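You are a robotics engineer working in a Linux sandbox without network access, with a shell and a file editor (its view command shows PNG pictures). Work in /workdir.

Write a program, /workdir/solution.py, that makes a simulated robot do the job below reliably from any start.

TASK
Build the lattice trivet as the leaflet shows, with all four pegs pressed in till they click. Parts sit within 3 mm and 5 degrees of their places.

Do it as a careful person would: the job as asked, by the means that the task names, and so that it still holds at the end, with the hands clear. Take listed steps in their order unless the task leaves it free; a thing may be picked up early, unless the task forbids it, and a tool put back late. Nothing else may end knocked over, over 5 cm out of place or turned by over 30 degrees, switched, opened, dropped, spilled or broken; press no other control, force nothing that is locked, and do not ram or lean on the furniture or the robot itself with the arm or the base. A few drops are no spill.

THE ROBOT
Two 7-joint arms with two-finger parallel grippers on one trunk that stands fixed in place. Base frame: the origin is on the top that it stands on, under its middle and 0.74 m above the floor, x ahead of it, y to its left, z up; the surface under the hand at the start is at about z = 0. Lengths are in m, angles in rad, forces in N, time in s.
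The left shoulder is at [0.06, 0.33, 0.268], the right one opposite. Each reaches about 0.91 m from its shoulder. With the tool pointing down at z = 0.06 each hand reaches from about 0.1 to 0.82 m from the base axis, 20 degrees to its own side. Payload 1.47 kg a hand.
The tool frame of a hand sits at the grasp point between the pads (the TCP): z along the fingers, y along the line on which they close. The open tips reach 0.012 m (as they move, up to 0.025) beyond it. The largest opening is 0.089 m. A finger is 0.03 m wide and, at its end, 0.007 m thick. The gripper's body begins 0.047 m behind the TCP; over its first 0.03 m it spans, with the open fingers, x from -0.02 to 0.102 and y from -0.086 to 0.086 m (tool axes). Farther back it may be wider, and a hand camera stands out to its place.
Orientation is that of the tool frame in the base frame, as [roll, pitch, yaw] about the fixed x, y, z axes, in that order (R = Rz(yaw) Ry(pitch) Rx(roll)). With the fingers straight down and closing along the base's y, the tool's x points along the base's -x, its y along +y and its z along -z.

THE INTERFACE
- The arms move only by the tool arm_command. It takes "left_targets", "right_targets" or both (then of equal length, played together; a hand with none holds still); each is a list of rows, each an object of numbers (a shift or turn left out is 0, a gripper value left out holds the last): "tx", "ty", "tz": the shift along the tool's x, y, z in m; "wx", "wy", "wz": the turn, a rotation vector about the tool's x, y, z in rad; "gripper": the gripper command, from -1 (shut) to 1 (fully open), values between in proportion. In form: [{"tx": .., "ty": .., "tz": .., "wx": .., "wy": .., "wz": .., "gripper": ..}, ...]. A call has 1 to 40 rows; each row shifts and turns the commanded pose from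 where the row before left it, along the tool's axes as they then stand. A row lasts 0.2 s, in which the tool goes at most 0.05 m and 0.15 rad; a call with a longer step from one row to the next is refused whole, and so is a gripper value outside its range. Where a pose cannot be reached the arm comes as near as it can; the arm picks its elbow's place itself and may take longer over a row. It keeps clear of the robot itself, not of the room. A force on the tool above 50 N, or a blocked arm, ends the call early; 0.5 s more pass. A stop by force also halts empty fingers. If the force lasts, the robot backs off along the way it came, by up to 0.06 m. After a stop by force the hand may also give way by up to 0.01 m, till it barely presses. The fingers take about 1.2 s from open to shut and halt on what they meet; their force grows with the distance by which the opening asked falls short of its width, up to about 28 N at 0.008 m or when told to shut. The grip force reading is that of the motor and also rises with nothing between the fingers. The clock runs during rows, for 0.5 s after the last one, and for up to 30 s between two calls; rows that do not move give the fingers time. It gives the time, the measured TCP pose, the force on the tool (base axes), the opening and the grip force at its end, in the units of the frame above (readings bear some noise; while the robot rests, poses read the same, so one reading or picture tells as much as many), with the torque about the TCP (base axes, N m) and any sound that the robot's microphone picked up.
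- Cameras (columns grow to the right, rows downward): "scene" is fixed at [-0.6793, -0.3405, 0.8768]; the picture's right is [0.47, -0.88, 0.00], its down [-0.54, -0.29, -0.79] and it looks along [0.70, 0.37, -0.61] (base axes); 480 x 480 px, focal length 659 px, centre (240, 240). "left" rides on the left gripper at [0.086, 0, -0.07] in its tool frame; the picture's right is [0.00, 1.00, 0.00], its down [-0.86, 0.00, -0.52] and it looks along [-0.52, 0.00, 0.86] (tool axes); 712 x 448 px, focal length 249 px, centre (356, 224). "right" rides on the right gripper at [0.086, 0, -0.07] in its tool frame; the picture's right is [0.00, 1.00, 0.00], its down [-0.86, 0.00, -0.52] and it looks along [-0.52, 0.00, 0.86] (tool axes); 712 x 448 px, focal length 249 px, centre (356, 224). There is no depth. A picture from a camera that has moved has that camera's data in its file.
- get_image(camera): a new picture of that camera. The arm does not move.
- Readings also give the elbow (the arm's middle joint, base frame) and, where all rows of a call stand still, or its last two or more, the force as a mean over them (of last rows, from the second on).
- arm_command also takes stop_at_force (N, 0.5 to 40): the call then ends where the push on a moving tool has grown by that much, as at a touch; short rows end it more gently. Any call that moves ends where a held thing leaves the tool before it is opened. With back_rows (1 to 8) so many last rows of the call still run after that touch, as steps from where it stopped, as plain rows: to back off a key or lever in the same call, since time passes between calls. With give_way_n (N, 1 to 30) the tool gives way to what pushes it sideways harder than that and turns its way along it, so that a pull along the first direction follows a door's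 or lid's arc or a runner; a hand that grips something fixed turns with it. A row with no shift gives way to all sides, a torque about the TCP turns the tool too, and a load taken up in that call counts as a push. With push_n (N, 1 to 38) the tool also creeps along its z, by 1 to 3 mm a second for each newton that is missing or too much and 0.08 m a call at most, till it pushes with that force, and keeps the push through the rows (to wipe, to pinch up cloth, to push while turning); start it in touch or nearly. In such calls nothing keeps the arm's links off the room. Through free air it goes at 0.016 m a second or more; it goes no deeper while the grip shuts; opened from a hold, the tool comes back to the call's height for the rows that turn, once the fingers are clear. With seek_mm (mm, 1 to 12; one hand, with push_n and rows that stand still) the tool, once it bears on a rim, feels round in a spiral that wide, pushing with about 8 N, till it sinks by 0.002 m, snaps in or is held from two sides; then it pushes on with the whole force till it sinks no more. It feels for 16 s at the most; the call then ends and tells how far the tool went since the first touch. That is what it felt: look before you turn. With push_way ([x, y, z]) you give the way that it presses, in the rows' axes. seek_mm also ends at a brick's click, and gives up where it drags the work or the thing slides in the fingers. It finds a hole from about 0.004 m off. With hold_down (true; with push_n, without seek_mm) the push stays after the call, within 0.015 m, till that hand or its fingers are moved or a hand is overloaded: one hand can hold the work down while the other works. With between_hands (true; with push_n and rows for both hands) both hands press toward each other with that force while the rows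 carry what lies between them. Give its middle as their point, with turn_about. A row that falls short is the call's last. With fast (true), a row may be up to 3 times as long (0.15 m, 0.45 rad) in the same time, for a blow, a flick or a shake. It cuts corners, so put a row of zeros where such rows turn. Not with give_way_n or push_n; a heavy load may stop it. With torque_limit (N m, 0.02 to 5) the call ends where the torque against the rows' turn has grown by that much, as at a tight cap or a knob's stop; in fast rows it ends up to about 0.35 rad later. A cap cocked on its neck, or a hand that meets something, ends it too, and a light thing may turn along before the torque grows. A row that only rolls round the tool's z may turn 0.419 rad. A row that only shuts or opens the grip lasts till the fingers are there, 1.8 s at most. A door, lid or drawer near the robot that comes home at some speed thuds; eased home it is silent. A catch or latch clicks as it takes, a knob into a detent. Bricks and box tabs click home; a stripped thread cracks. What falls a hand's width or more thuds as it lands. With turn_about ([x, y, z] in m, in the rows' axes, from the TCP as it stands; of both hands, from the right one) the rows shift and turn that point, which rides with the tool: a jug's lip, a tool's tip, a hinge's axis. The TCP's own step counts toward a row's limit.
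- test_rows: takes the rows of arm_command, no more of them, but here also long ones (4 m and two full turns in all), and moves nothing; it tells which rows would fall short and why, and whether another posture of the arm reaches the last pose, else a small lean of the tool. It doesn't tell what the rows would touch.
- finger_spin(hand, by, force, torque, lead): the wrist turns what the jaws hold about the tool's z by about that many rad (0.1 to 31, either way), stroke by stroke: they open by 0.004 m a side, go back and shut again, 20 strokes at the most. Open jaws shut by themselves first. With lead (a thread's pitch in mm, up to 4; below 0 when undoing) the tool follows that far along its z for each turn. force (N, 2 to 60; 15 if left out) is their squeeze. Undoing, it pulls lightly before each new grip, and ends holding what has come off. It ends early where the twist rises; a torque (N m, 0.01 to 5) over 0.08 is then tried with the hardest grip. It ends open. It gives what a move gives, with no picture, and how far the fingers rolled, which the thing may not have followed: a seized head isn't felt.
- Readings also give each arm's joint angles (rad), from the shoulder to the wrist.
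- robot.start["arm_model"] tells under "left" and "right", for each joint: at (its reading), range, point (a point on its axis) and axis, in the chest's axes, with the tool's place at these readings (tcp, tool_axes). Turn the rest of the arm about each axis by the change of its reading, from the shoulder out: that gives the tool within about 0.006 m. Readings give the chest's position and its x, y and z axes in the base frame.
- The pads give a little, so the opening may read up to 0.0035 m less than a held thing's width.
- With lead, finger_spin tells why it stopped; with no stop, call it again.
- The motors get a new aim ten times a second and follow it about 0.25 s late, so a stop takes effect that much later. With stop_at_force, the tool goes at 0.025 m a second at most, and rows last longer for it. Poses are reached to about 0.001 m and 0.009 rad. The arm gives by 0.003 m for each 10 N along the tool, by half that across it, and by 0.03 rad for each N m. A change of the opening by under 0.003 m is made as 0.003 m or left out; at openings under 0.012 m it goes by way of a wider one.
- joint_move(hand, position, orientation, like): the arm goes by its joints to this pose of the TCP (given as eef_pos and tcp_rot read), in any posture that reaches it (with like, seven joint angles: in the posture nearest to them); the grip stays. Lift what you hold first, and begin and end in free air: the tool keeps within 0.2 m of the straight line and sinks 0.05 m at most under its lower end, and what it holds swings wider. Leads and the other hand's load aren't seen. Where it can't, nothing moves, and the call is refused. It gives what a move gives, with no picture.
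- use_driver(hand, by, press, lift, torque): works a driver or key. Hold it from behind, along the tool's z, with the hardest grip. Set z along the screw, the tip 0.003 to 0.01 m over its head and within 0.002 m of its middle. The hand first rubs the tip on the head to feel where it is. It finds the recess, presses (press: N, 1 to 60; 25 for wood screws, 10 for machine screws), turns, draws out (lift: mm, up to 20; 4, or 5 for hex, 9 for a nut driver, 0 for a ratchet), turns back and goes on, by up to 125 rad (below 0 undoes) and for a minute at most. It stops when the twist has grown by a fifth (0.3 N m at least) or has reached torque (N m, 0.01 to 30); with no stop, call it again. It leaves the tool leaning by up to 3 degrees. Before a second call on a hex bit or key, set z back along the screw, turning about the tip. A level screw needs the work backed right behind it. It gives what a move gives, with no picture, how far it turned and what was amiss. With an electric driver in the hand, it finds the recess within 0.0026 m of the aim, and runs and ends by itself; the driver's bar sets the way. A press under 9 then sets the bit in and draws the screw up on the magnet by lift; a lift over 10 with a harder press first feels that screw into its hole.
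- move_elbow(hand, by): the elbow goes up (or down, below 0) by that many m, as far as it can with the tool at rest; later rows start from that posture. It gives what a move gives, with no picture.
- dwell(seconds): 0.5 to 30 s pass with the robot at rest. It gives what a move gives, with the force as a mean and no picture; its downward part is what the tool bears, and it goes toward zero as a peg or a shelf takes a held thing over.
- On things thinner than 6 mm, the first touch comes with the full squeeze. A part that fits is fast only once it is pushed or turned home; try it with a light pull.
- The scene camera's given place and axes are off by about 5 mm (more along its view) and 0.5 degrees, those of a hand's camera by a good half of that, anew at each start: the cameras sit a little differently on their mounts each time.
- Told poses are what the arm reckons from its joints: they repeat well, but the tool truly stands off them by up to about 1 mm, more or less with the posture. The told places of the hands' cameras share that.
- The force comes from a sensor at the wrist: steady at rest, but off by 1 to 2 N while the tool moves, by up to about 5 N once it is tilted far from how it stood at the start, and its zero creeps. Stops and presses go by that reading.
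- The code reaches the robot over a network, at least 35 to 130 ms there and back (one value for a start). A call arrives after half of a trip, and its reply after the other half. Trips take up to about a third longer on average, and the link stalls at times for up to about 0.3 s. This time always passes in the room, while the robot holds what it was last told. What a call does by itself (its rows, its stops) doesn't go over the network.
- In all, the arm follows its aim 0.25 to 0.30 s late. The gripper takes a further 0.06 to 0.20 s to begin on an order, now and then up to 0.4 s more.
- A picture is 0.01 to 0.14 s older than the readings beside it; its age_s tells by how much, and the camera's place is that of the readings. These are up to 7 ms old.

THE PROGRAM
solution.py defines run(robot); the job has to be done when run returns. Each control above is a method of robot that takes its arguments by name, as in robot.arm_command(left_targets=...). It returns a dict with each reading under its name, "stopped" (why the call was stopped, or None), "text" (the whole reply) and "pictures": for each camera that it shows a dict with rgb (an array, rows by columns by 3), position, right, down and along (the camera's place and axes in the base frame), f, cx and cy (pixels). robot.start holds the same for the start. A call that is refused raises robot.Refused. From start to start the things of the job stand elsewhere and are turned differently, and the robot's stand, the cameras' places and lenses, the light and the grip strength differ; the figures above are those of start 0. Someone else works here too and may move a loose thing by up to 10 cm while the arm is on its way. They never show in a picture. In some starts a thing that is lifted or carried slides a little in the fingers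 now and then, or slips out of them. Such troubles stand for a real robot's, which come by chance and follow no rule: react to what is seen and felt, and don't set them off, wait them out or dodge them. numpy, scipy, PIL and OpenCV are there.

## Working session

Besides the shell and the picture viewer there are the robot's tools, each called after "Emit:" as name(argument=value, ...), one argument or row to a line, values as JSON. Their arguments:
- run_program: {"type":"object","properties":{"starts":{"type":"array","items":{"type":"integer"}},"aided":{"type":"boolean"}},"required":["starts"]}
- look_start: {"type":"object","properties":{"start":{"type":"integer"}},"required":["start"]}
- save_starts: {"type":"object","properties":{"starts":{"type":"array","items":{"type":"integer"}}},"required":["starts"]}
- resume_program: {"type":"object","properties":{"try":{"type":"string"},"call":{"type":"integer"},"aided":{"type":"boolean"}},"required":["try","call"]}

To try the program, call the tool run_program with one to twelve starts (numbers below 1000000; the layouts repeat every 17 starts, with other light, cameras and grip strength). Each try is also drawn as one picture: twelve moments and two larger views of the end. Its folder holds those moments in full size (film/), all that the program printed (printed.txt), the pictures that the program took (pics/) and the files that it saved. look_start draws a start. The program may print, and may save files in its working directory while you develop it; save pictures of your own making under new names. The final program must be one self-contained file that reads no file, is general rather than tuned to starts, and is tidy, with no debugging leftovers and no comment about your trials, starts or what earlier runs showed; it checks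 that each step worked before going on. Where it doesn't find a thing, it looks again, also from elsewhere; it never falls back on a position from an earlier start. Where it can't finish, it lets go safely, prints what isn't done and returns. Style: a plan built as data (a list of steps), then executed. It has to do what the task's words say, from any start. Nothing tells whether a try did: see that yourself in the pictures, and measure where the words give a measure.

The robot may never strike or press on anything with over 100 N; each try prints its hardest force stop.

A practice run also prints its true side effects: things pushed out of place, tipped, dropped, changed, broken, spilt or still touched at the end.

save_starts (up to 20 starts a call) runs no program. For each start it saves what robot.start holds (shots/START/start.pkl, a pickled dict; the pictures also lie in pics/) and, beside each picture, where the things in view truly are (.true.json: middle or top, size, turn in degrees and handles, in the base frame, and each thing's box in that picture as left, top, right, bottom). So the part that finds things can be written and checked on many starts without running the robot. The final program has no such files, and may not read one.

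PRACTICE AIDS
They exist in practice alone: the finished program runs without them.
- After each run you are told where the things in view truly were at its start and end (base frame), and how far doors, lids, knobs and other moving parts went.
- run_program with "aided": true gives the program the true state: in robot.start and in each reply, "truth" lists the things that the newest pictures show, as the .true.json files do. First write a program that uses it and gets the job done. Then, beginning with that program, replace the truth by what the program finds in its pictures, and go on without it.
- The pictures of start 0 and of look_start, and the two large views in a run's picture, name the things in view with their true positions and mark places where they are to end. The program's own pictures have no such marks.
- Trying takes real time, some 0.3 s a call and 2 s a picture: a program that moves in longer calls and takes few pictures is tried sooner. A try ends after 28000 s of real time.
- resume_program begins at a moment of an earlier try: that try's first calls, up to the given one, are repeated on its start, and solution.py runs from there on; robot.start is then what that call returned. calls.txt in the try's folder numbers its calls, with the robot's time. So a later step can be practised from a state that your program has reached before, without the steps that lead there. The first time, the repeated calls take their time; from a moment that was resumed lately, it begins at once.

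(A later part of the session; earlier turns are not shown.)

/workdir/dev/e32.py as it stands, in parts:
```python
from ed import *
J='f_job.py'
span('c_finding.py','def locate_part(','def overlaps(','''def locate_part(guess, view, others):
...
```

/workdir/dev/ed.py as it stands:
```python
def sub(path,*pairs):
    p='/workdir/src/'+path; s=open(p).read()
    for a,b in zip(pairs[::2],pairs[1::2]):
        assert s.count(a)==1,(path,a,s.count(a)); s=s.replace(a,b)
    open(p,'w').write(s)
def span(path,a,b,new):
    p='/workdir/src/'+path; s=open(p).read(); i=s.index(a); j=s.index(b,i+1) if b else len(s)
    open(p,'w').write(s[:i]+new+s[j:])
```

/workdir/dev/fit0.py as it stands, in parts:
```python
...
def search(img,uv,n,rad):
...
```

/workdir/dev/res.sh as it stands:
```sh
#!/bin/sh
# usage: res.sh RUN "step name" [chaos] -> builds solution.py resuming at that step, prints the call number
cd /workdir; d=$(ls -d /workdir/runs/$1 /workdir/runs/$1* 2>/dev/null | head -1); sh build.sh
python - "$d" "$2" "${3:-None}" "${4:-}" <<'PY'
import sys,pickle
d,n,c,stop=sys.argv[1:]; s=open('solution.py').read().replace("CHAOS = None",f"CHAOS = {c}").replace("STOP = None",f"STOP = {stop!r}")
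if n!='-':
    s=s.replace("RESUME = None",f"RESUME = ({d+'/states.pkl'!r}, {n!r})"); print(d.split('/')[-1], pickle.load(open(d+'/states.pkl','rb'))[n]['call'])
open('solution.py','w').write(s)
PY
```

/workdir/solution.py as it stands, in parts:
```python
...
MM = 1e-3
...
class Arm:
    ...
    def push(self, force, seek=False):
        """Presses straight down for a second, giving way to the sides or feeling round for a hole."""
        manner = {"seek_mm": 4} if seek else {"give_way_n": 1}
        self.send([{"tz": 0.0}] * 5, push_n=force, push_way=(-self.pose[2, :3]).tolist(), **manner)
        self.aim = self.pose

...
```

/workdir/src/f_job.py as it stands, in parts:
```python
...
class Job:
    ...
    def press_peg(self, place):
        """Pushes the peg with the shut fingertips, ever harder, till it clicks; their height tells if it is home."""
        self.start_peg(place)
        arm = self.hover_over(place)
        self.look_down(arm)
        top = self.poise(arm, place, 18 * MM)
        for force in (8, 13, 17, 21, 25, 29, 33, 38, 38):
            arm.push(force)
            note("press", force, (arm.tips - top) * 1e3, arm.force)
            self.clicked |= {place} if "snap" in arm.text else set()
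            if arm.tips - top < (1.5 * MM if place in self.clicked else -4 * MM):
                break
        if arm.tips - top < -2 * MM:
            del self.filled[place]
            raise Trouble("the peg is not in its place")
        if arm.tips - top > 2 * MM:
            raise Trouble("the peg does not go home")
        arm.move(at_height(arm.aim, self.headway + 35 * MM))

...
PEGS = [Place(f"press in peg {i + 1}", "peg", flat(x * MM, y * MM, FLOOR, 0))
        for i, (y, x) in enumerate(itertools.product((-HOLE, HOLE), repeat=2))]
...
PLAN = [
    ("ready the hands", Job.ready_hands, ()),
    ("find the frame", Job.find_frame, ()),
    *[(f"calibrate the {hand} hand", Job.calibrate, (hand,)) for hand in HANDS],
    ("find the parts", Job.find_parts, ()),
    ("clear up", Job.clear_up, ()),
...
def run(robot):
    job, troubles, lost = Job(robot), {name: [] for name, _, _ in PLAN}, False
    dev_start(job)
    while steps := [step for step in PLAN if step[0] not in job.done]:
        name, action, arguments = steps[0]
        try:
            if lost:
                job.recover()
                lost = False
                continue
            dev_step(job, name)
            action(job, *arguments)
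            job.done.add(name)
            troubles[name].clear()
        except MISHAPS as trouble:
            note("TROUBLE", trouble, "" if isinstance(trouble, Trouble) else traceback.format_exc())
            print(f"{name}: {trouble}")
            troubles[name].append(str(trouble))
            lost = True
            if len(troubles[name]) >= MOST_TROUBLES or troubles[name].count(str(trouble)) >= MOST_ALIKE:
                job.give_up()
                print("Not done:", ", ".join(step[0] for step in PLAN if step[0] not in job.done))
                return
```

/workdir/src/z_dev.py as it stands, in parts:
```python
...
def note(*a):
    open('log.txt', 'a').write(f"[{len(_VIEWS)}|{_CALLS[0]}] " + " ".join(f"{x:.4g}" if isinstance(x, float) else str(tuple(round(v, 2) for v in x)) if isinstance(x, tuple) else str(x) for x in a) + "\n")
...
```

Emit:
run_program(
  starts=[100,101,102,103,104,105,106,107,108],
)

```text
start 100: the program ran to its end; ended at 1016 s after 883 calls; force stops 0; side effects: none; picture: runs/049_start100/film.png
truly, at the start (base frame, m): trivet frame middle [0.301, 0.094, 0.013], turned -123.0 degrees; dark slat middle [0.429, 0.17, 0.01], turned -38.0 degrees; pale slat middle [0.193, -0.017, 0.01], turned -32.0 degrees; dark slat middle [0.42, 0.239, 0.01], turned -42.0 degrees; pale slat middle [0.144, -0.05, 0.01], turned -42.0 degrees; dark slat middle [0.473, 0.268, 0.01], turned -41.0 degrees; pale slat middle [0.152, -0.126, 0.01], turned -41.0 degrees; dark slat middle [0.498, 0.293, 0.01], turned -46.0 degrees; pale slat middle [0.088, -0.122, 0.01], turned -48.0 degrees; keeper bar middle [0.548, 0.355, 0.005], turned -12.0 degrees; keeper bar middle [0.044, -0.156, 0.005], turned -48.0 degrees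; black peg middle [0.407, -0.014, 0.019], turned -135.0 degrees; black peg middle [0.372, -0.049, 0.019], turned -135.0 degrees; black peg middle [0.336, -0.084, 0.019], turned -135.0 degrees; black peg middle [0.301, -0.119, 0.019], turned -135.0 degrees; lattice trivet leaflet middle [0.57, -0.048, 0.133], turned -136.0 degrees
truly, at the end (base frame, m): trivet frame middle [0.281, 0.106, 0.013], turned -125.0 degrees; dark slat middle [0.295, 0.097, 0.016], turned -125.0 degrees; pale slat middle [0.254, 0.067, 0.016], turned -35.0 degrees; dark slat middle [0.321, 0.079, 0.016], turned -125.0 degrees; pale slat middle [0.273, 0.093, 0.016], turned -35.0 degrees; dark slat middle [0.269, 0.116, 0.016], turned -125.0 degrees; pale slat middle [0.291, 0.119, 0.016], turned -35.0 degrees; dark slat middle [0.242, 0.134, 0.016], turned -125.0 degrees; pale slat middle [0.309, 0.146, 0.016], turned -35.0 degrees; keeper bar middle [0.352, 0.057, 0.021], turned 55.0 degrees; keeper bar middle [0.211, 0.155, 0.021], turned 55.0 degrees; black peg middle [0.401, 0.128, 0.021], turned 100.0 degrees; black peg middle [0.162, 0.085, 0.021], turned 55.0 degrees; black peg middle [0.303, -0.013, 0.021], turned -79.0 degrees; peg block middle [0.354, -0.066, 0.009], turned -135.0 degrees; lattice trivet leaflet middle [0.57, -0.048, 0.133], turned -136.0 degrees
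lay dark slat 1: the frame is not where it was

start 101: the program ran to its end; ended at 1017 s after 806 calls; force stops 0; side effects: none; picture: runs/049_start101/film.png
truly, at the start (base frame, m): trivet frame middle [0.291, 0.133, 0.013], turned -142.0 degrees; dark slat middle [0.451, 0.2, 0.01], turned -36.0 degrees; pale slat middle [0.209, 0.022, 0.01], turned -41.0 degrees; dark slat middle [0.498, 0.235, 0.01], turned -52.0 degrees; pale slat middle [0.188, -0.028, 0.01], turned -41.0 degrees; dark slat middle [0.533, 0.259, 0.01], turned -50.0 degrees; pale slat middle [0.139, -0.032, 0.01], turned -48.0 degrees; dark slat middle [0.563, 0.33, 0.01], turned -34.0 degrees; pale slat middle [0.14, -0.081, 0.01], turned -41.0 degrees; keeper bar middle [0.55, 0.436, 0.005], turned -40.0 degrees; keeper bar middle [0.176, -0.179, 0.005], turned -41.0 degrees; black peg middle [0.411, 0.024, 0.019], turned -127.0 degrees; black peg middle [0.38, -0.016, 0.019], turned -127.0 degrees; black peg middle [0.35, -0.056, 0.019], turned -127.0 degrees; black peg middle [0.32, -0.096, 0.019], turned -127.0 degrees; peg block middle [0.365, -0.036, 0.009], turned -127.0 degrees
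truly, at the end (base frame, m): trivet frame middle [0.297, 0.133, 0.013], turned -142.0 degrees; dark slat middle [0.326, 0.095, 0.016], turned -142.0 degrees; pale slat middle [0.259, 0.103, 0.016], turned -52.0 degrees; dark slat middle [0.307, 0.12, 0.016], turned -142.0 degrees; pale slat middle [0.284, 0.123, 0.016], turned -52.0 degrees; dark slat middle [0.287, 0.146, 0.016], turned 38.0 degrees; pale slat middle [0.335, 0.162, 0.016], turned -52.0 degrees; dark slat middle [0.267, 0.171, 0.016], turned 37.0 degrees; pale slat middle [0.31, 0.142, 0.016], turned -52.0 degrees; keeper bar middle [0.244, 0.201, 0.021], turned -143.0 degrees; keeper bar middle [0.349, 0.065, 0.021], turned 38.0 degrees; black peg middle [0.176, 0.149, 0.021], turned -98.0 degrees; black peg middle [0.417, 0.117, 0.022], turned -80.0 degrees; black peg middle [0.312, 0.253, 0.021], turned -97.0 degrees; black peg middle [0.281, 0.012, 0.021], turned -98.0 degrees; peg block middle [0.365, -0.036, 0.009], turned -127.0 degrees
lay dark slat 3: the left arm stopped (left hand): the held thing left the tool; the commanded pose is now the measured one

start 102: the program ran to its end; ended at 873 s after 770 calls; force stops 0; side effects: none; picture: runs/049_start102/film.png
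truly, at the start (base frame, m): trivet frame middle [0.303, 0.162, 0.013], turned -138.0 degrees; dark slat middle [0.516, 0.17, 0.01], turned -47.0 degrees; pale slat middle [0.271, -0.001, 0.01], turned -49.0 degrees; dark slat middle [0.486, 0.256, 0.01], turned -50.0 degrees; pale slat middle [0.138, 0.049, 0.01], turned -45.0 degrees; dark slat middle [0.518, 0.296, 0.01], turned -47.0 degrees; pale slat middle [0.244, -0.115, 0.01], turned -37.0 degrees; dark slat middle [0.503, 0.383, 0.01], turned -54.0 degrees; pale slat middle [0.18, -0.13, 0.01], turned -33.0 degrees; keeper bar middle [0.54, 0.444, 0.005], turned -44.0 degrees; black peg middle [0.46, 0.095, 0.019], turned -142.0 degrees; black peg middle [0.421, 0.065, 0.019], turned -142.0 degrees; black peg middle [0.382, 0.034, 0.019], turned -142.0 degrees; black peg middle [0.342, 0.003, 0.019], turned -142.0 degrees; lattice trivet leaflet middle [0.553, -0.078, 0.133], turned -135.0 degrees; peg block middle [0.401, 0.049, 0.009], turned -142.0 degrees
truly, at the end (base frame, m): trivet frame middle [0.304, 0.153, 0.013], turned -137.0 degrees; dark slat middle [0.337, 0.119, 0.016], turned -137.0 degrees; pale slat middle [0.269, 0.121, 0.016], turned -47.0 degrees; dark slat middle [0.315, 0.142, 0.016], turned 43.0 degrees; pale slat middle [0.316, 0.165, 0.016], turned -47.0 degrees; dark slat middle [0.293, 0.165, 0.016], turned -137.0 degrees; pale slat middle [0.292, 0.143, 0.016], turned -47.0 degrees; dark slat middle [0.271, 0.189, 0.016], turned -137.0 degrees; pale slat middle [0.339, 0.186, 0.016], turned -47.0 degrees; keeper bar middle [0.363, 0.091, 0.021], turned 43.0 degrees; keeper bar middle [0.245, 0.216, 0.021], turned -137.0 degrees; black peg middle [0.3, 0.032, 0.021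], turned -137.0 degrees; black peg middle [0.182, 0.157, 0.021], turned -91.0 degrees; black peg middle [0.426, 0.15, 0.021], turned -136.0 degrees; black peg middle [0.307, 0.275, 0.021], turned -92.0 degrees; lattice trivet leaflet middle [0.553, -0.078, 0.133], turned -135.0 degrees

start 103: the program ran to its end; ended at 928 s after 790 calls; force stops 0; side effects: none; picture: runs/049_start103/film.png
truly, at the start (base frame, m): trivet frame middle [0.267, 0.173, 0.013], turned -147.0 degrees; dark slat middle [0.304, 0.328, 0.01], turned -47.0 degrees; pale slat middle [0.181, 0.056, 0.01], turned -42.0 degrees; dark slat middle [0.491, 0.228, 0.01], turned -60.0 degrees; pale slat middle [0.236, -0.053, 0.01], turned -47.0 degrees; dark slat middle [0.476, 0.334, 0.01], turned -45.0 degrees; pale slat middle [0.083, 0.083, 0.01], turned -34.0 degrees; dark slat middle [0.484, 0.395, 0.01], turned -39.0 degrees; pale slat middle [0.168, -0.095, 0.01], turned -49.0 degrees; keeper bar middle [0.528, 0.45, 0.005], turned -44.0 degrees; keeper bar middle [0.098, -0.144, 0.005], turned -68.0 degrees; black peg middle [0.461, 0.123, 0.019], turned -141.0 degrees; black peg middle [0.421, 0.092, 0.019], turned -141.0 degrees; black peg middle [0.382, 0.06, 0.019], turned -141.0 degrees; black peg middle [0.343, 0.029, 0.019], turned -141.0 degrees; lattice trivet leaflet middle [0.551, -0.005, 0.133], turned -132.0 degrees
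truly, at the end (base frame, m): trivet frame middle [0.282, 0.154, 0.013], turned -139.0 degrees; dark slat middle [0.251, 0.19, 0.016], turned -139.0 degrees; pale slat middle [0.318, 0.185, 0.016], turned -49.0 degrees; dark slat middle [0.271, 0.166, 0.016], turned -139.0 degrees; pale slat middle [0.294, 0.164, 0.016], turned -49.0 degrees; dark slat middle [0.292, 0.142, 0.016], turned 41.0 degrees; pale slat middle [0.245, 0.123, 0.016], turned -49.0 degrees; dark slat middle [0.313, 0.118, 0.016], turned 41.0 degrees; pale slat middle [0.27, 0.144, 0.016], turned -49.0 degrees; keeper bar middle [0.338, 0.09, 0.021], turned 41.0 degrees; keeper bar middle [0.226, 0.22, 0.021], turned -139.0 degrees; black peg middle [0.273, 0.033, 0.023], turned 176.0 degrees; black peg middle [0.291, 0.275, 0.021], turned -139.0 degrees; black peg middle [0.403, 0.145, 0.021], turned -139.0 degrees; black peg middle [0.161, 0.163, 0.021], turned -95.0 degrees; lattice trivet leaflet middle [0.551, -0.005, 0.133], turned -132.0 degrees

start 104: the program ran to its end; ended at 953 s after 806 calls; force stops 0; side effects: none; picture: runs/049_start104/film.png
truly, at the start (base frame, m): trivet frame middle [0.262, 0.12, 0.013], turned -121.0 degrees; dark slat middle [0.442, 0.159, 0.01], turned -56.0 degrees; pale slat middle [0.171, -0.013, 0.01], turned -40.0 degrees; dark slat middle [0.364, 0.31, 0.01], turned -46.0 degrees; pale slat middle [0.14, -0.052, 0.01], turned -49.0 degrees; dark slat middle [0.497, 0.235, 0.01], turned -46.0 degrees; pale slat middle [0.12, -0.096, 0.01], turned -42.0 degrees; dark slat middle [0.415, 0.377, 0.01], turned -50.0 degrees; pale slat middle [0.087, -0.134, 0.01], turned -56.0 degrees; keeper bar middle [0.613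, 0.285, 0.005], turned -68.0 degrees; keeper bar middle [-0.01, -0.129, 0.005], turned -57.0 degrees; black peg middle [0.39, -0.033, 0.019], turned -140.0 degrees; black peg middle [0.351, -0.065, 0.019], turned -140.0 degrees; black peg middle [0.313, -0.096, 0.019], turned -140.0 degrees; black peg middle [0.274, -0.128, 0.019], turned -140.0 degrees; lattice trivet leaflet middle [0.529, -0.131, 0.133], turned -133.0 degrees
truly, at the end (base frame, m): trivet frame middle [0.286, 0.108, 0.013], turned -129.0 degrees; dark slat middle [0.323, 0.077, 0.016], turned -129.0 degrees; pale slat middle [0.256, 0.07, 0.016], turned -39.0 degrees; dark slat middle [0.299, 0.098, 0.016], turned -129.0 degrees; pale slat middle [0.276, 0.095, 0.016], turned -39.0 degrees; dark slat middle [0.273, 0.117, 0.016], turned -129.0 degrees; pale slat middle [0.296, 0.12, 0.016], turned -39.0 degrees; dark slat middle [0.248, 0.138, 0.016], turned -129.0 degrees; pale slat middle [0.316, 0.145, 0.016], turned -39.0 degrees; keeper bar middle [0.353, 0.053, 0.021], turned -129.0 degrees; black peg middle [0.299, -0.013, 0.021], turned -129.0 degrees; black peg middle [0.165, 0.095, 0.021], turned -85.0 degrees; black peg middle [0.407, 0.12, 0.021], turned -130.0 degrees; lattice trivet leaflet middle [0.529, -0.131, 0.133], turned -133.0 degrees; peg block middle [0.332, -0.081, 0.009], turned -140.0 degrees

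start 105: the program ran to its end; ended at 1016 s after 817 calls; force stops 0; side effects: none; picture: runs/049_start105/film.png
truly, at the start (base frame, m): trivet frame middle [0.257, 0.103, 0.013], turned -146.0 degrees; dark slat middle [0.406, 0.184, 0.01], turned -31.0 degrees; pale slat middle [0.196, -0.041, 0.01], turned -46.0 degrees; dark slat middle [0.418, 0.261, 0.01], turned -41.0 degrees; pale slat middle [0.159, -0.078, 0.01], turned -45.0 degrees; dark slat middle [0.475, 0.265, 0.01], turned -48.0 degrees; pale slat middle [0.146, -0.12, 0.01], turned -47.0 degrees; dark slat middle [0.521, 0.282, 0.01], turned -42.0 degrees; pale slat middle [0.094, -0.115, 0.01], turned -45.0 degrees; keeper bar middle [0.544, 0.358, 0.005], turned -26.0 degrees; keeper bar middle [0.042, -0.154, 0.005], turned -65.0 degrees; black peg middle [0.473, 0.028, 0.019], turned -144.0 degrees; black peg middle [0.433, -0.001, 0.019], turned -144.0 degrees; black peg middle [0.392, -0.031, 0.019], turned -144.0 degrees; black peg middle [0.352, -0.061, 0.019], turned -144.0 degrees; lattice trivet leaflet middle [0.56, -0.083, 0.133], turned -136.0 degrees
truly, at the end (base frame, m): trivet frame middle [0.261, 0.102, 0.013], turned -147.0 degrees; dark slat middle [0.287, 0.062, 0.016], turned 33.0 degrees; pale slat middle [0.221, 0.075, 0.016], turned -56.0 degrees; dark slat middle [0.269, 0.089, 0.016], turned -147.0 degrees; pale slat middle [0.247, 0.093, 0.016], turned -57.0 degrees; dark slat middle [0.252, 0.115, 0.016], turned -147.0 degrees; pale slat middle [0.274, 0.111, 0.016], turned -57.0 degrees; dark slat middle [0.234, 0.142, 0.016], turned 33.0 degrees; pale slat middle [0.3, 0.129, 0.016], turned -57.0 degrees; keeper bar middle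 [0.308, 0.031, 0.021], turned 34.0 degrees; keeper bar middle [0.213, 0.174, 0.021], turned -146.0 degrees; black peg middle [0.285, 0.221, 0.021], turned 168.0 degrees; black peg middle [0.141, 0.127, 0.021], turned -146.0 degrees; black peg middle [0.236, -0.017, 0.021], turned -146.0 degrees; lattice trivet leaflet middle [0.56, -0.083, 0.133], turned -136.0 degrees; peg block middle [0.413, -0.016, 0.009], turned -144.0 degrees
lay keeper 1: the left arm stopped (left hand): the held thing left the tool; the commanded pose is now the measured one

start 106: the program ran to its end; ended at 978 s after 832 calls; force stops 0; side effects: none; picture: runs/049_start106/film.png
truly, at the start (base frame, m): trivet frame middle [0.275, 0.1, 0.013], turned -118.0 degrees; dark slat middle [0.392, 0.219, 0.01], turned -51.0 degrees; pale slat middle [0.176, -0.009, 0.01], turned -43.0 degrees; dark slat middle [0.434, 0.25, 0.01], turned -47.0 degrees; pale slat middle [0.188, -0.088, 0.01], turned -36.0 degrees; dark slat middle [0.438, 0.298, 0.01], turned -52.0 degrees; pale slat middle [0.121, -0.094, 0.01], turned -40.0 degrees; dark slat middle [0.464, 0.335, 0.01], turned -49.0 degrees; pale slat middle [0.108, -0.13, 0.01], turned -45.0 degrees; keeper bar middle [0.589, 0.332, 0.005], turned -67.0 degrees; keeper bar middle [0.098, -0.218, 0.005], turned -68.0 degrees; black peg middle [0.493, 0.089, 0.019], turned -135.0 degrees; black peg middle [0.457, 0.054, 0.019], turned -135.0 degrees; black peg middle [0.421, 0.018, 0.019], turned -135.0 degrees; black peg middle [0.386, -0.017, 0.019], turned -135.0 degrees; lattice trivet leaflet middle [0.558, -0.06, 0.133], turned -133.0 degrees
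truly, at the end (base frame, m): trivet frame middle [0.278, 0.098, 0.013], turned -118.0 degrees; dark slat middle [0.321, 0.075, 0.016], turned -118.0 degrees; pale slat middle [0.256, 0.056, 0.016], turned -28.0 degrees; dark slat middle [0.292, 0.09, 0.016], turned -118.0 degrees; pale slat middle [0.271, 0.084, 0.016], turned -28.0 degrees; dark slat middle [0.264, 0.105, 0.016], turned -118.0 degrees; pale slat middle [0.286, 0.112, 0.016], turned -28.0 degrees; dark slat middle [0.236, 0.121, 0.016], turned -118.0 degrees; pale slat middle [0.301, 0.14, 0.016], turned -28.0 degrees; keeper bar middle [0.354, 0.057, 0.021], turned -118.0 degrees; keeper bar middle [0.203, 0.138, 0.021], turned 62.0 degrees; black peg middle [0.244, 0.214, 0.021], turned -163.0 degrees; black peg middle [0.313, -0.019, 0.021], turned -118.0 degrees; black peg middle [0.395, 0.133, 0.021], turned -118.0 degrees; lattice trivet leaflet middle [0.558, -0.06, 0.133], turned -133.0 degrees
lay keeper 1: the fingers did not close on the part

start 107: the program ran to its end; ended at 892 s after 771 calls; force stops 0; side effects: none; picture: runs/049_start107/film.png
truly, at the start (base frame, m): trivet frame middle [0.314, 0.167, 0.013], turned -125.0 degrees; dark slat middle [0.438, 0.237, 0.01], turned -45.0 degrees; pale slat middle [0.206, 0.035, 0.01], turned -44.0 degrees; dark slat middle [0.412, 0.321, 0.01], turned -49.0 degrees; pale slat middle [0.198, -0.038, 0.01], turned -50.0 degrees; dark slat middle [0.463, 0.338, 0.01], turned -52.0 degrees; pale slat middle [0.202, -0.111, 0.01], turned -44.0 degrees; dark slat middle [0.523, 0.335, 0.01], turned -49.0 degrees; pale slat middle [0.129, -0.08, 0.01], turned -45.0 degrees; keeper bar middle [0.547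, 0.398, 0.005], turned -50.0 degrees; keeper bar middle [0.098, -0.153, 0.005], turned -21.0 degrees; black peg middle [0.475, 0.051, 0.019], turned -146.0 degrees; black peg middle [0.434, 0.023, 0.019], turned -146.0 degrees; black peg middle [0.393, -0.006, 0.019], turned -146.0 degrees; black peg middle [0.352, -0.034, 0.019], turned -146.0 degrees; lattice trivet leaflet middle [0.551, -0.083, 0.133], turned -136.0 degrees
truly, at the end (base frame, m): trivet frame middle [0.313, 0.165, 0.013], turned -125.0 degrees; dark slat middle [0.274, 0.193, 0.016], turned -125.0 degrees; pale slat middle [0.341, 0.204, 0.016], turned -35.0 degrees; dark slat middle [0.3, 0.174, 0.016], turned -125.0 degrees; pale slat middle [0.322, 0.178, 0.016], turned -35.0 degrees; dark slat middle [0.326, 0.155, 0.016], turned 55.0 degrees; pale slat middle [0.304, 0.151, 0.016], turned -35.0 degrees; dark slat middle [0.352, 0.137, 0.016], turned 55.0 degrees; pale slat middle [0.285, 0.125, 0.016], turned -35.0 degrees; keeper bar middle [0.243, 0.215, 0.021], turned -125.0 degrees; keeper bar middle [0.383, 0.115, 0.021], turned 55.0 degrees; black peg middle [0.334, 0.045, 0.021], turned -171.0 degrees; black peg middle [0.293, 0.285, 0.021], turned -126.0 degrees; black peg middle [0.193, 0.144, 0.021], turned -125.0 degrees; black peg middle [0.433, 0.185, 0.021], turned -126.0 degrees; lattice trivet leaflet middle [0.551, -0.083, 0.133], turned -136.0 degrees

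start 108: the program ran to its end; ended at 911 s after 785 calls; force stops 0; side effects: none; picture: runs/049_start108/film.png
truly, at the start (base frame, m): trivet frame middle [0.257, 0.116, 0.013], turned -143.0 degrees; dark slat middle [0.405, 0.176, 0.01], turned -59.0 degrees; pale slat middle [0.162, 0.025, 0.01], turned -48.0 degrees; dark slat middle [0.441, 0.229, 0.01], turned -43.0 degrees; pale slat middle [0.114, -0.013, 0.01], turned -47.0 degrees; dark slat middle [0.533, 0.185, 0.01], turned -42.0 degrees; pale slat middle [0.132, -0.096, 0.01], turned -51.0 degrees; dark slat middle [0.501, 0.28, 0.01], turned -39.0 degrees; pale slat middle [0.093, -0.112, 0.01], turned -49.0 degrees; keeper bar middle [0.503, 0.351, 0.005], turned -52.0 degrees; keeper bar middle [0.08, -0.199, 0.005], turned -67.0 degrees; black peg middle [0.429, 0.011, 0.019], turned -142.0 degrees; black peg middle [0.389, -0.02, 0.019], turned -142.0 degrees; black peg middle [0.35, -0.051, 0.019], turned -142.0 degrees; black peg middle [0.311, -0.081, 0.019], turned -142.0 degrees; lattice trivet leaflet middle [0.496, -0.157, 0.133], turned -138.0 degrees
truly, at the end (base frame, m): trivet frame middle [0.279, 0.106, 0.013], turned -143.0 degrees; dark slat middle [0.307, 0.068, 0.016], turned -143.0 degrees; pale slat middle [0.24, 0.077, 0.016], turned -53.0 degrees; dark slat middle [0.288, 0.093, 0.016], turned -143.0 degrees; pale slat middle [0.316, 0.135, 0.016], turned 127.0 degrees; dark slat middle [0.269, 0.119, 0.016], turned 37.0 degrees; pale slat middle [0.265, 0.096, 0.016], turned -53.0 degrees; dark slat middle [0.249, 0.144, 0.016], turned 37.0 degrees; pale slat middle [0.291, 0.116, 0.016], turned -52.0 degrees; keeper bar middle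 [0.331, 0.037, 0.021], turned 37.0 degrees; keeper bar middle [0.227, 0.174, 0.021], turned -143.0 degrees; black peg middle [0.262, -0.015, 0.022], turned -143.0 degrees; black peg middle [0.158, 0.122, 0.022], turned -98.0 degrees; black peg middle [0.399, 0.09, 0.021], turned -143.0 degrees; black peg middle [0.295, 0.226, 0.021], turned -53.0 degrees; lattice trivet leaflet middle [0.496, -0.157, 0.133], turned -138.0 degrees
```

```bash
cd /workdir; tail -95 runs/049_start103/calls.txt | awk '{printf "%s:%s(%s) ", $1, substr($4,1,3), $2} END{print ""}' | cut -c1-1900; ls runs/049_start103/ ; ls runs/049_start103/pics | tail -4; python - <<'E'
import glob,re
for d in sorted(glob.glob('runs/04[78]_*')):
    out=[];cur=None
    for l in open(d+'/log.txt'):
        if 'STEP' in l:
            cur=[] if 'press in peg' in l else None
            if cur is not None: out.append(cur)
        elif cur is not None:
            m=re.search(r'\] press (\d+) (\S+)',l)
            if m: cur.append(f"{m[1]}:{float(m[2]):.1f}")
            if 'snap' in l: cur.append('*')
    print(d[-2:], ' | '.join(' '.join(c[max(0,c.index('*')-1):] if '*' in c else ['NO']+c[-2:]) for c in out))
E
```

```text
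695:get(804.3) 696:arm(806.6) 697:dwe(807.7) 698:get(807.7) 699:arm(809.5) 700:arm(810.6) 701:dwe(811.6) 702:arm(813.3) 703:arm(814.9) 704:arm(816.2) 705:arm(817.0) 706:dwe(818.1) 707:arm(818.9) 708:tes(819.0) 709:joi(820.3) 710:joi(821.7) 711:joi(822.9) 712:tes(822.9) 713:arm(823.8) 714:arm(824.6) 715:dwe(825.7) 716:get(825.8) 717:arm(827.7) 718:arm(828.6) 719:dwe(829.6) 720:arm(831.3) 721:arm(832.9) 722:arm(834.5) 723:arm(836.1) 724:arm(837.8) 725:arm(838.7) 726:dwe(839.8) 727:arm(840.6) 728:tes(840.8) 729:joi(842.2) 730:joi(843.3) 731:tes(843.4) 732:arm(844.2) 733:arm(845.7) 734:dwe(846.7) 735:get(846.8) 736:arm(848.9) 737:arm(849.7) 738:dwe(850.8) 739:arm(852.5) 740:arm(854.2) 741:arm(855.8) 742:arm(856.6) 743:dwe(857.7) 744:arm(858.5) 745:tes(858.7) 746:joi(860.2) 747:tes(860.3) 748:arm(861.1) 749:arm(862.4) 750:dwe(863.4) 751:get(863.5) 752:arm(865.5) 753:arm(866.4) 754:dwe(867.4) 755:arm(869.1) 756:arm(870.7) 757:arm(872.3) 758:arm(873.9) 759:arm(874.8) 760:dwe(875.8) 761:arm(876.7) 762:tes(876.8) 763:joi(878.4) 764:joi(879.4) 765:tes(879.5) 766:arm(880.3) 767:arm(881.5) 768:dwe(882.6) 769:get(882.7) 770:arm(885.0) 771:arm(885.8) 772:dwe(886.9) 773:arm(888.5) 774:arm(890.1) 775:arm(891.8) 776:arm(892.6) 777:dwe(893.6) 778:arm(894.5) 779:joi(896.4) 780:joi(897.4) 781:dwe(898.5) 782:get(898.5) 783:joi(901.0) 784:dwe(902.1) 785:get(902.2) 786:joi(904.6) 787:dwe(905.7) 788:get(905.8) 789:joi(928.5) 
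calls.txt
film
film.png
pics
printed.txt
solution.py
840_right.json
840_right.png
843_right.json
843_right.png
51 17:4.9 * 21:0.3 | 17:4.7 * 21:-0.1 | 21:5.2 * 25:-0.1 | 17:6.1 * 21:1.2
52 25:4.8 * 29:0.3 | 13:3.9 * 17:-0.9 | 17:1.4 * 21:-0.5 | 17:4.6 * 21:-0.3
53 25:3.9 * 29:-0.6 | 17:5.6 * 21:0.7 | 21:4.4 * 25:-0.3 | 17:4.4 * 21:-0.6
54 17:5.3 * 21:0.7 | 21:4.8 * 25:-0.3 | 21:3.7 * 25:-1.1 | 13:4.4 * 17:-0.4
55 17:5.0 * 21:0.3 | 17:6.0 * 21:0.8 | 17:5.4 * 21:0.0 | 25:3.8 * 29:-0.8
56 21:5.0 * 25:-0.2 | 21:4.3 * 25:-0.5 | 21:5.5 * 25:0.5 | 25:5.2 * 29:0.3
57 17:1.8 * 21:-0.2 | 17:4.0 * 21:-0.5 | 25:4.6 * 29:-0.3 | 21:5.4 * 25:0.5
58 13:5.6 * 17:1.6 21:0.2 | 13:4.2 * 17:-0.4 | 17:4.4 * 21:-0.4 | 13:4.1 * 17:-0.4
59 13:3.9 * 17:-0.9 | 25:4.8 * 29:0.2 | 13:4.7 * 17:-0.4 | 17:4.5 * 21:-0.7
60 25:5.0 * 29:0.5 | 13:5.5 * 17:0.8 | 21:4.7 * 25:-0.1 | 21:3.7 * 25:-1.3
61 17:5.0 * 21:0.1 | 17:4.7 * 21:-0.3 | 21:4.3 * 25:-0.2 | 17:5.4 * 21:0.6
62 17:4.6 * 21:0.1 | 13:4.8 * 17:0.6 | 21:4.6 * 25:-0.2 | 17:5.2 * 21:0.5
63 25:2.6 * 29:-0.1 | 17:4.3 * 21:-0.7 | 25:4.8 * 29:0.1 | 17:3.9 * 21:-0.8
64 25:3.9 * 29:-0.3 | 25:4.3 * 29:-0.7 | 17:4.1 * 21:-0.7 | 17:4.2 * 21:-0.5
65 13:5.0 * 17:-0.4 | 21:4.7 * 25:-0.2 | 17:4.6 * 21:-0.2 | 17:4.6 * 21:-0.1
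66 17:5.0 * 21:0.3 | 25:3.5 * 29:-1.4 | 17:5.1 * 21:-0.3 | 17:4.3 * 21:-0.7
67 21:4.9 * 25:0.3 | 17:4.8 * 21:-0.0 | 17:4.5 * 21:0.0 | 17:5.7 * 21:0.5
```

```bash
cd /workdir; cat > dev/last.py <<'E'
import sys,glob,cv2,numpy as np
ims=[]
for s in sys.argv[1:]:
    d=glob.glob(f'/workdir/runs/*_start{s}')[-1]; f=sorted(glob.glob(d+'/pics/*.png'),key=lambda p:int(p.split('/')[-1].split('_')[0]))[-2]
    im=cv2.imread(f)[::-1,::-1]; im=im[60:400,170:540]; im=np.clip(im*1.3,0,255).astype(np.uint8); im=cv2.resize(im,None,fx=.8,fy=.8,interpolation=cv2.INTER_AREA)
    cv2.putText(im,s,(5,20),0,.6,(0,255,0),2); ims.append(im)
while len(ims)%4: ims.append(ims[0]*0)
cv2.imwrite('/workdir/dev/z.png',np.vstack([np.hstack(ims[i:i+4]) for i in range(0,len(ims),4)]))
E
python dev/last.py 100 104 105 106
```

```text
(no output)
```

View /workdir/dev/z.png

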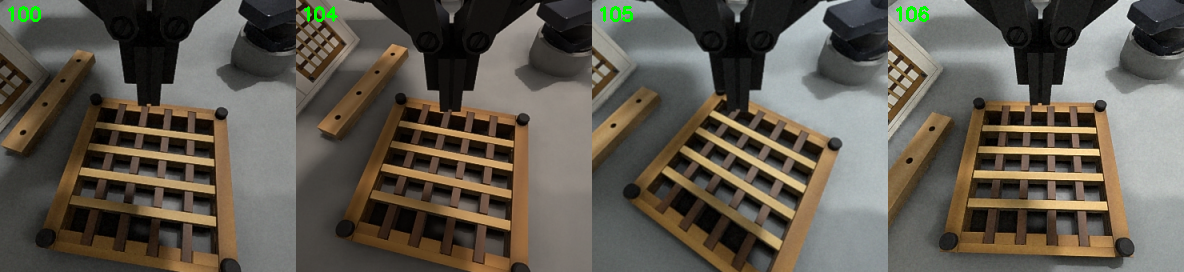

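```bash
cd /workdir/dev; python - <<'E'
from ed import *
sub('f_job.py',
'''        for force in (8, 13, 17, 21, 25, 29, 33, 38, 38):
            arm.push(force)
            note("press", force, (arm.tips - top) * 1e3, arm.force)
            self.clicked |= {place} if "snap" in arm.text else set()
            if arm.tips - top < (1.5 * MM if place in self.clicked else -4 * MM):
                break
''','''        for force in (8, 13, 17, 21, 25, 29, 33, 38, 38):
            arm.push(force)
            note("press", force, (arm.tips - top) * 1e3, arm.force)
            if arm.tips - top < (1.5 * MM if place in self.clicked else -4 * MM):
                break
            if "snap" in arm.text:
                self.clicked.add(place)
''',
'''"""Pushes the peg with the shut fingertips, ever harder, till it clicks; their height tells if it is home."""''',
'''"""Pushes with the shut fingertips, ever harder, once more after the click; their height tells if it is home."""''',
'''                print("Not done:", ", ".join(step[0] for step in PLAN if step[0] not in job.done))
                return
''','''                print("Not done:", ", ".join(step[0] for step in PLAN if step[0] not in job.done))
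                return
    print(f"The trivet is built; {len(job.clicked)} of its {len(PEGS)} pegs were heard to click.")
''')
E
cd ..; python final.py; cp solution.py old/final_v2.py; sh dev/res.sh 047_start51 - "dict(dark=0.12,pale=0.12,keeper=0.2,peg=0.3)"; grep -n "^CHAOS\|^RESUME\|^STOP" solution.py
```

```text
2191 lines
2270:RESUME = None
2284:STOP = ''
2305:CHAOS = dict(dark=0.12,pale=0.12,keeper=0.2,peg=0.3)
```

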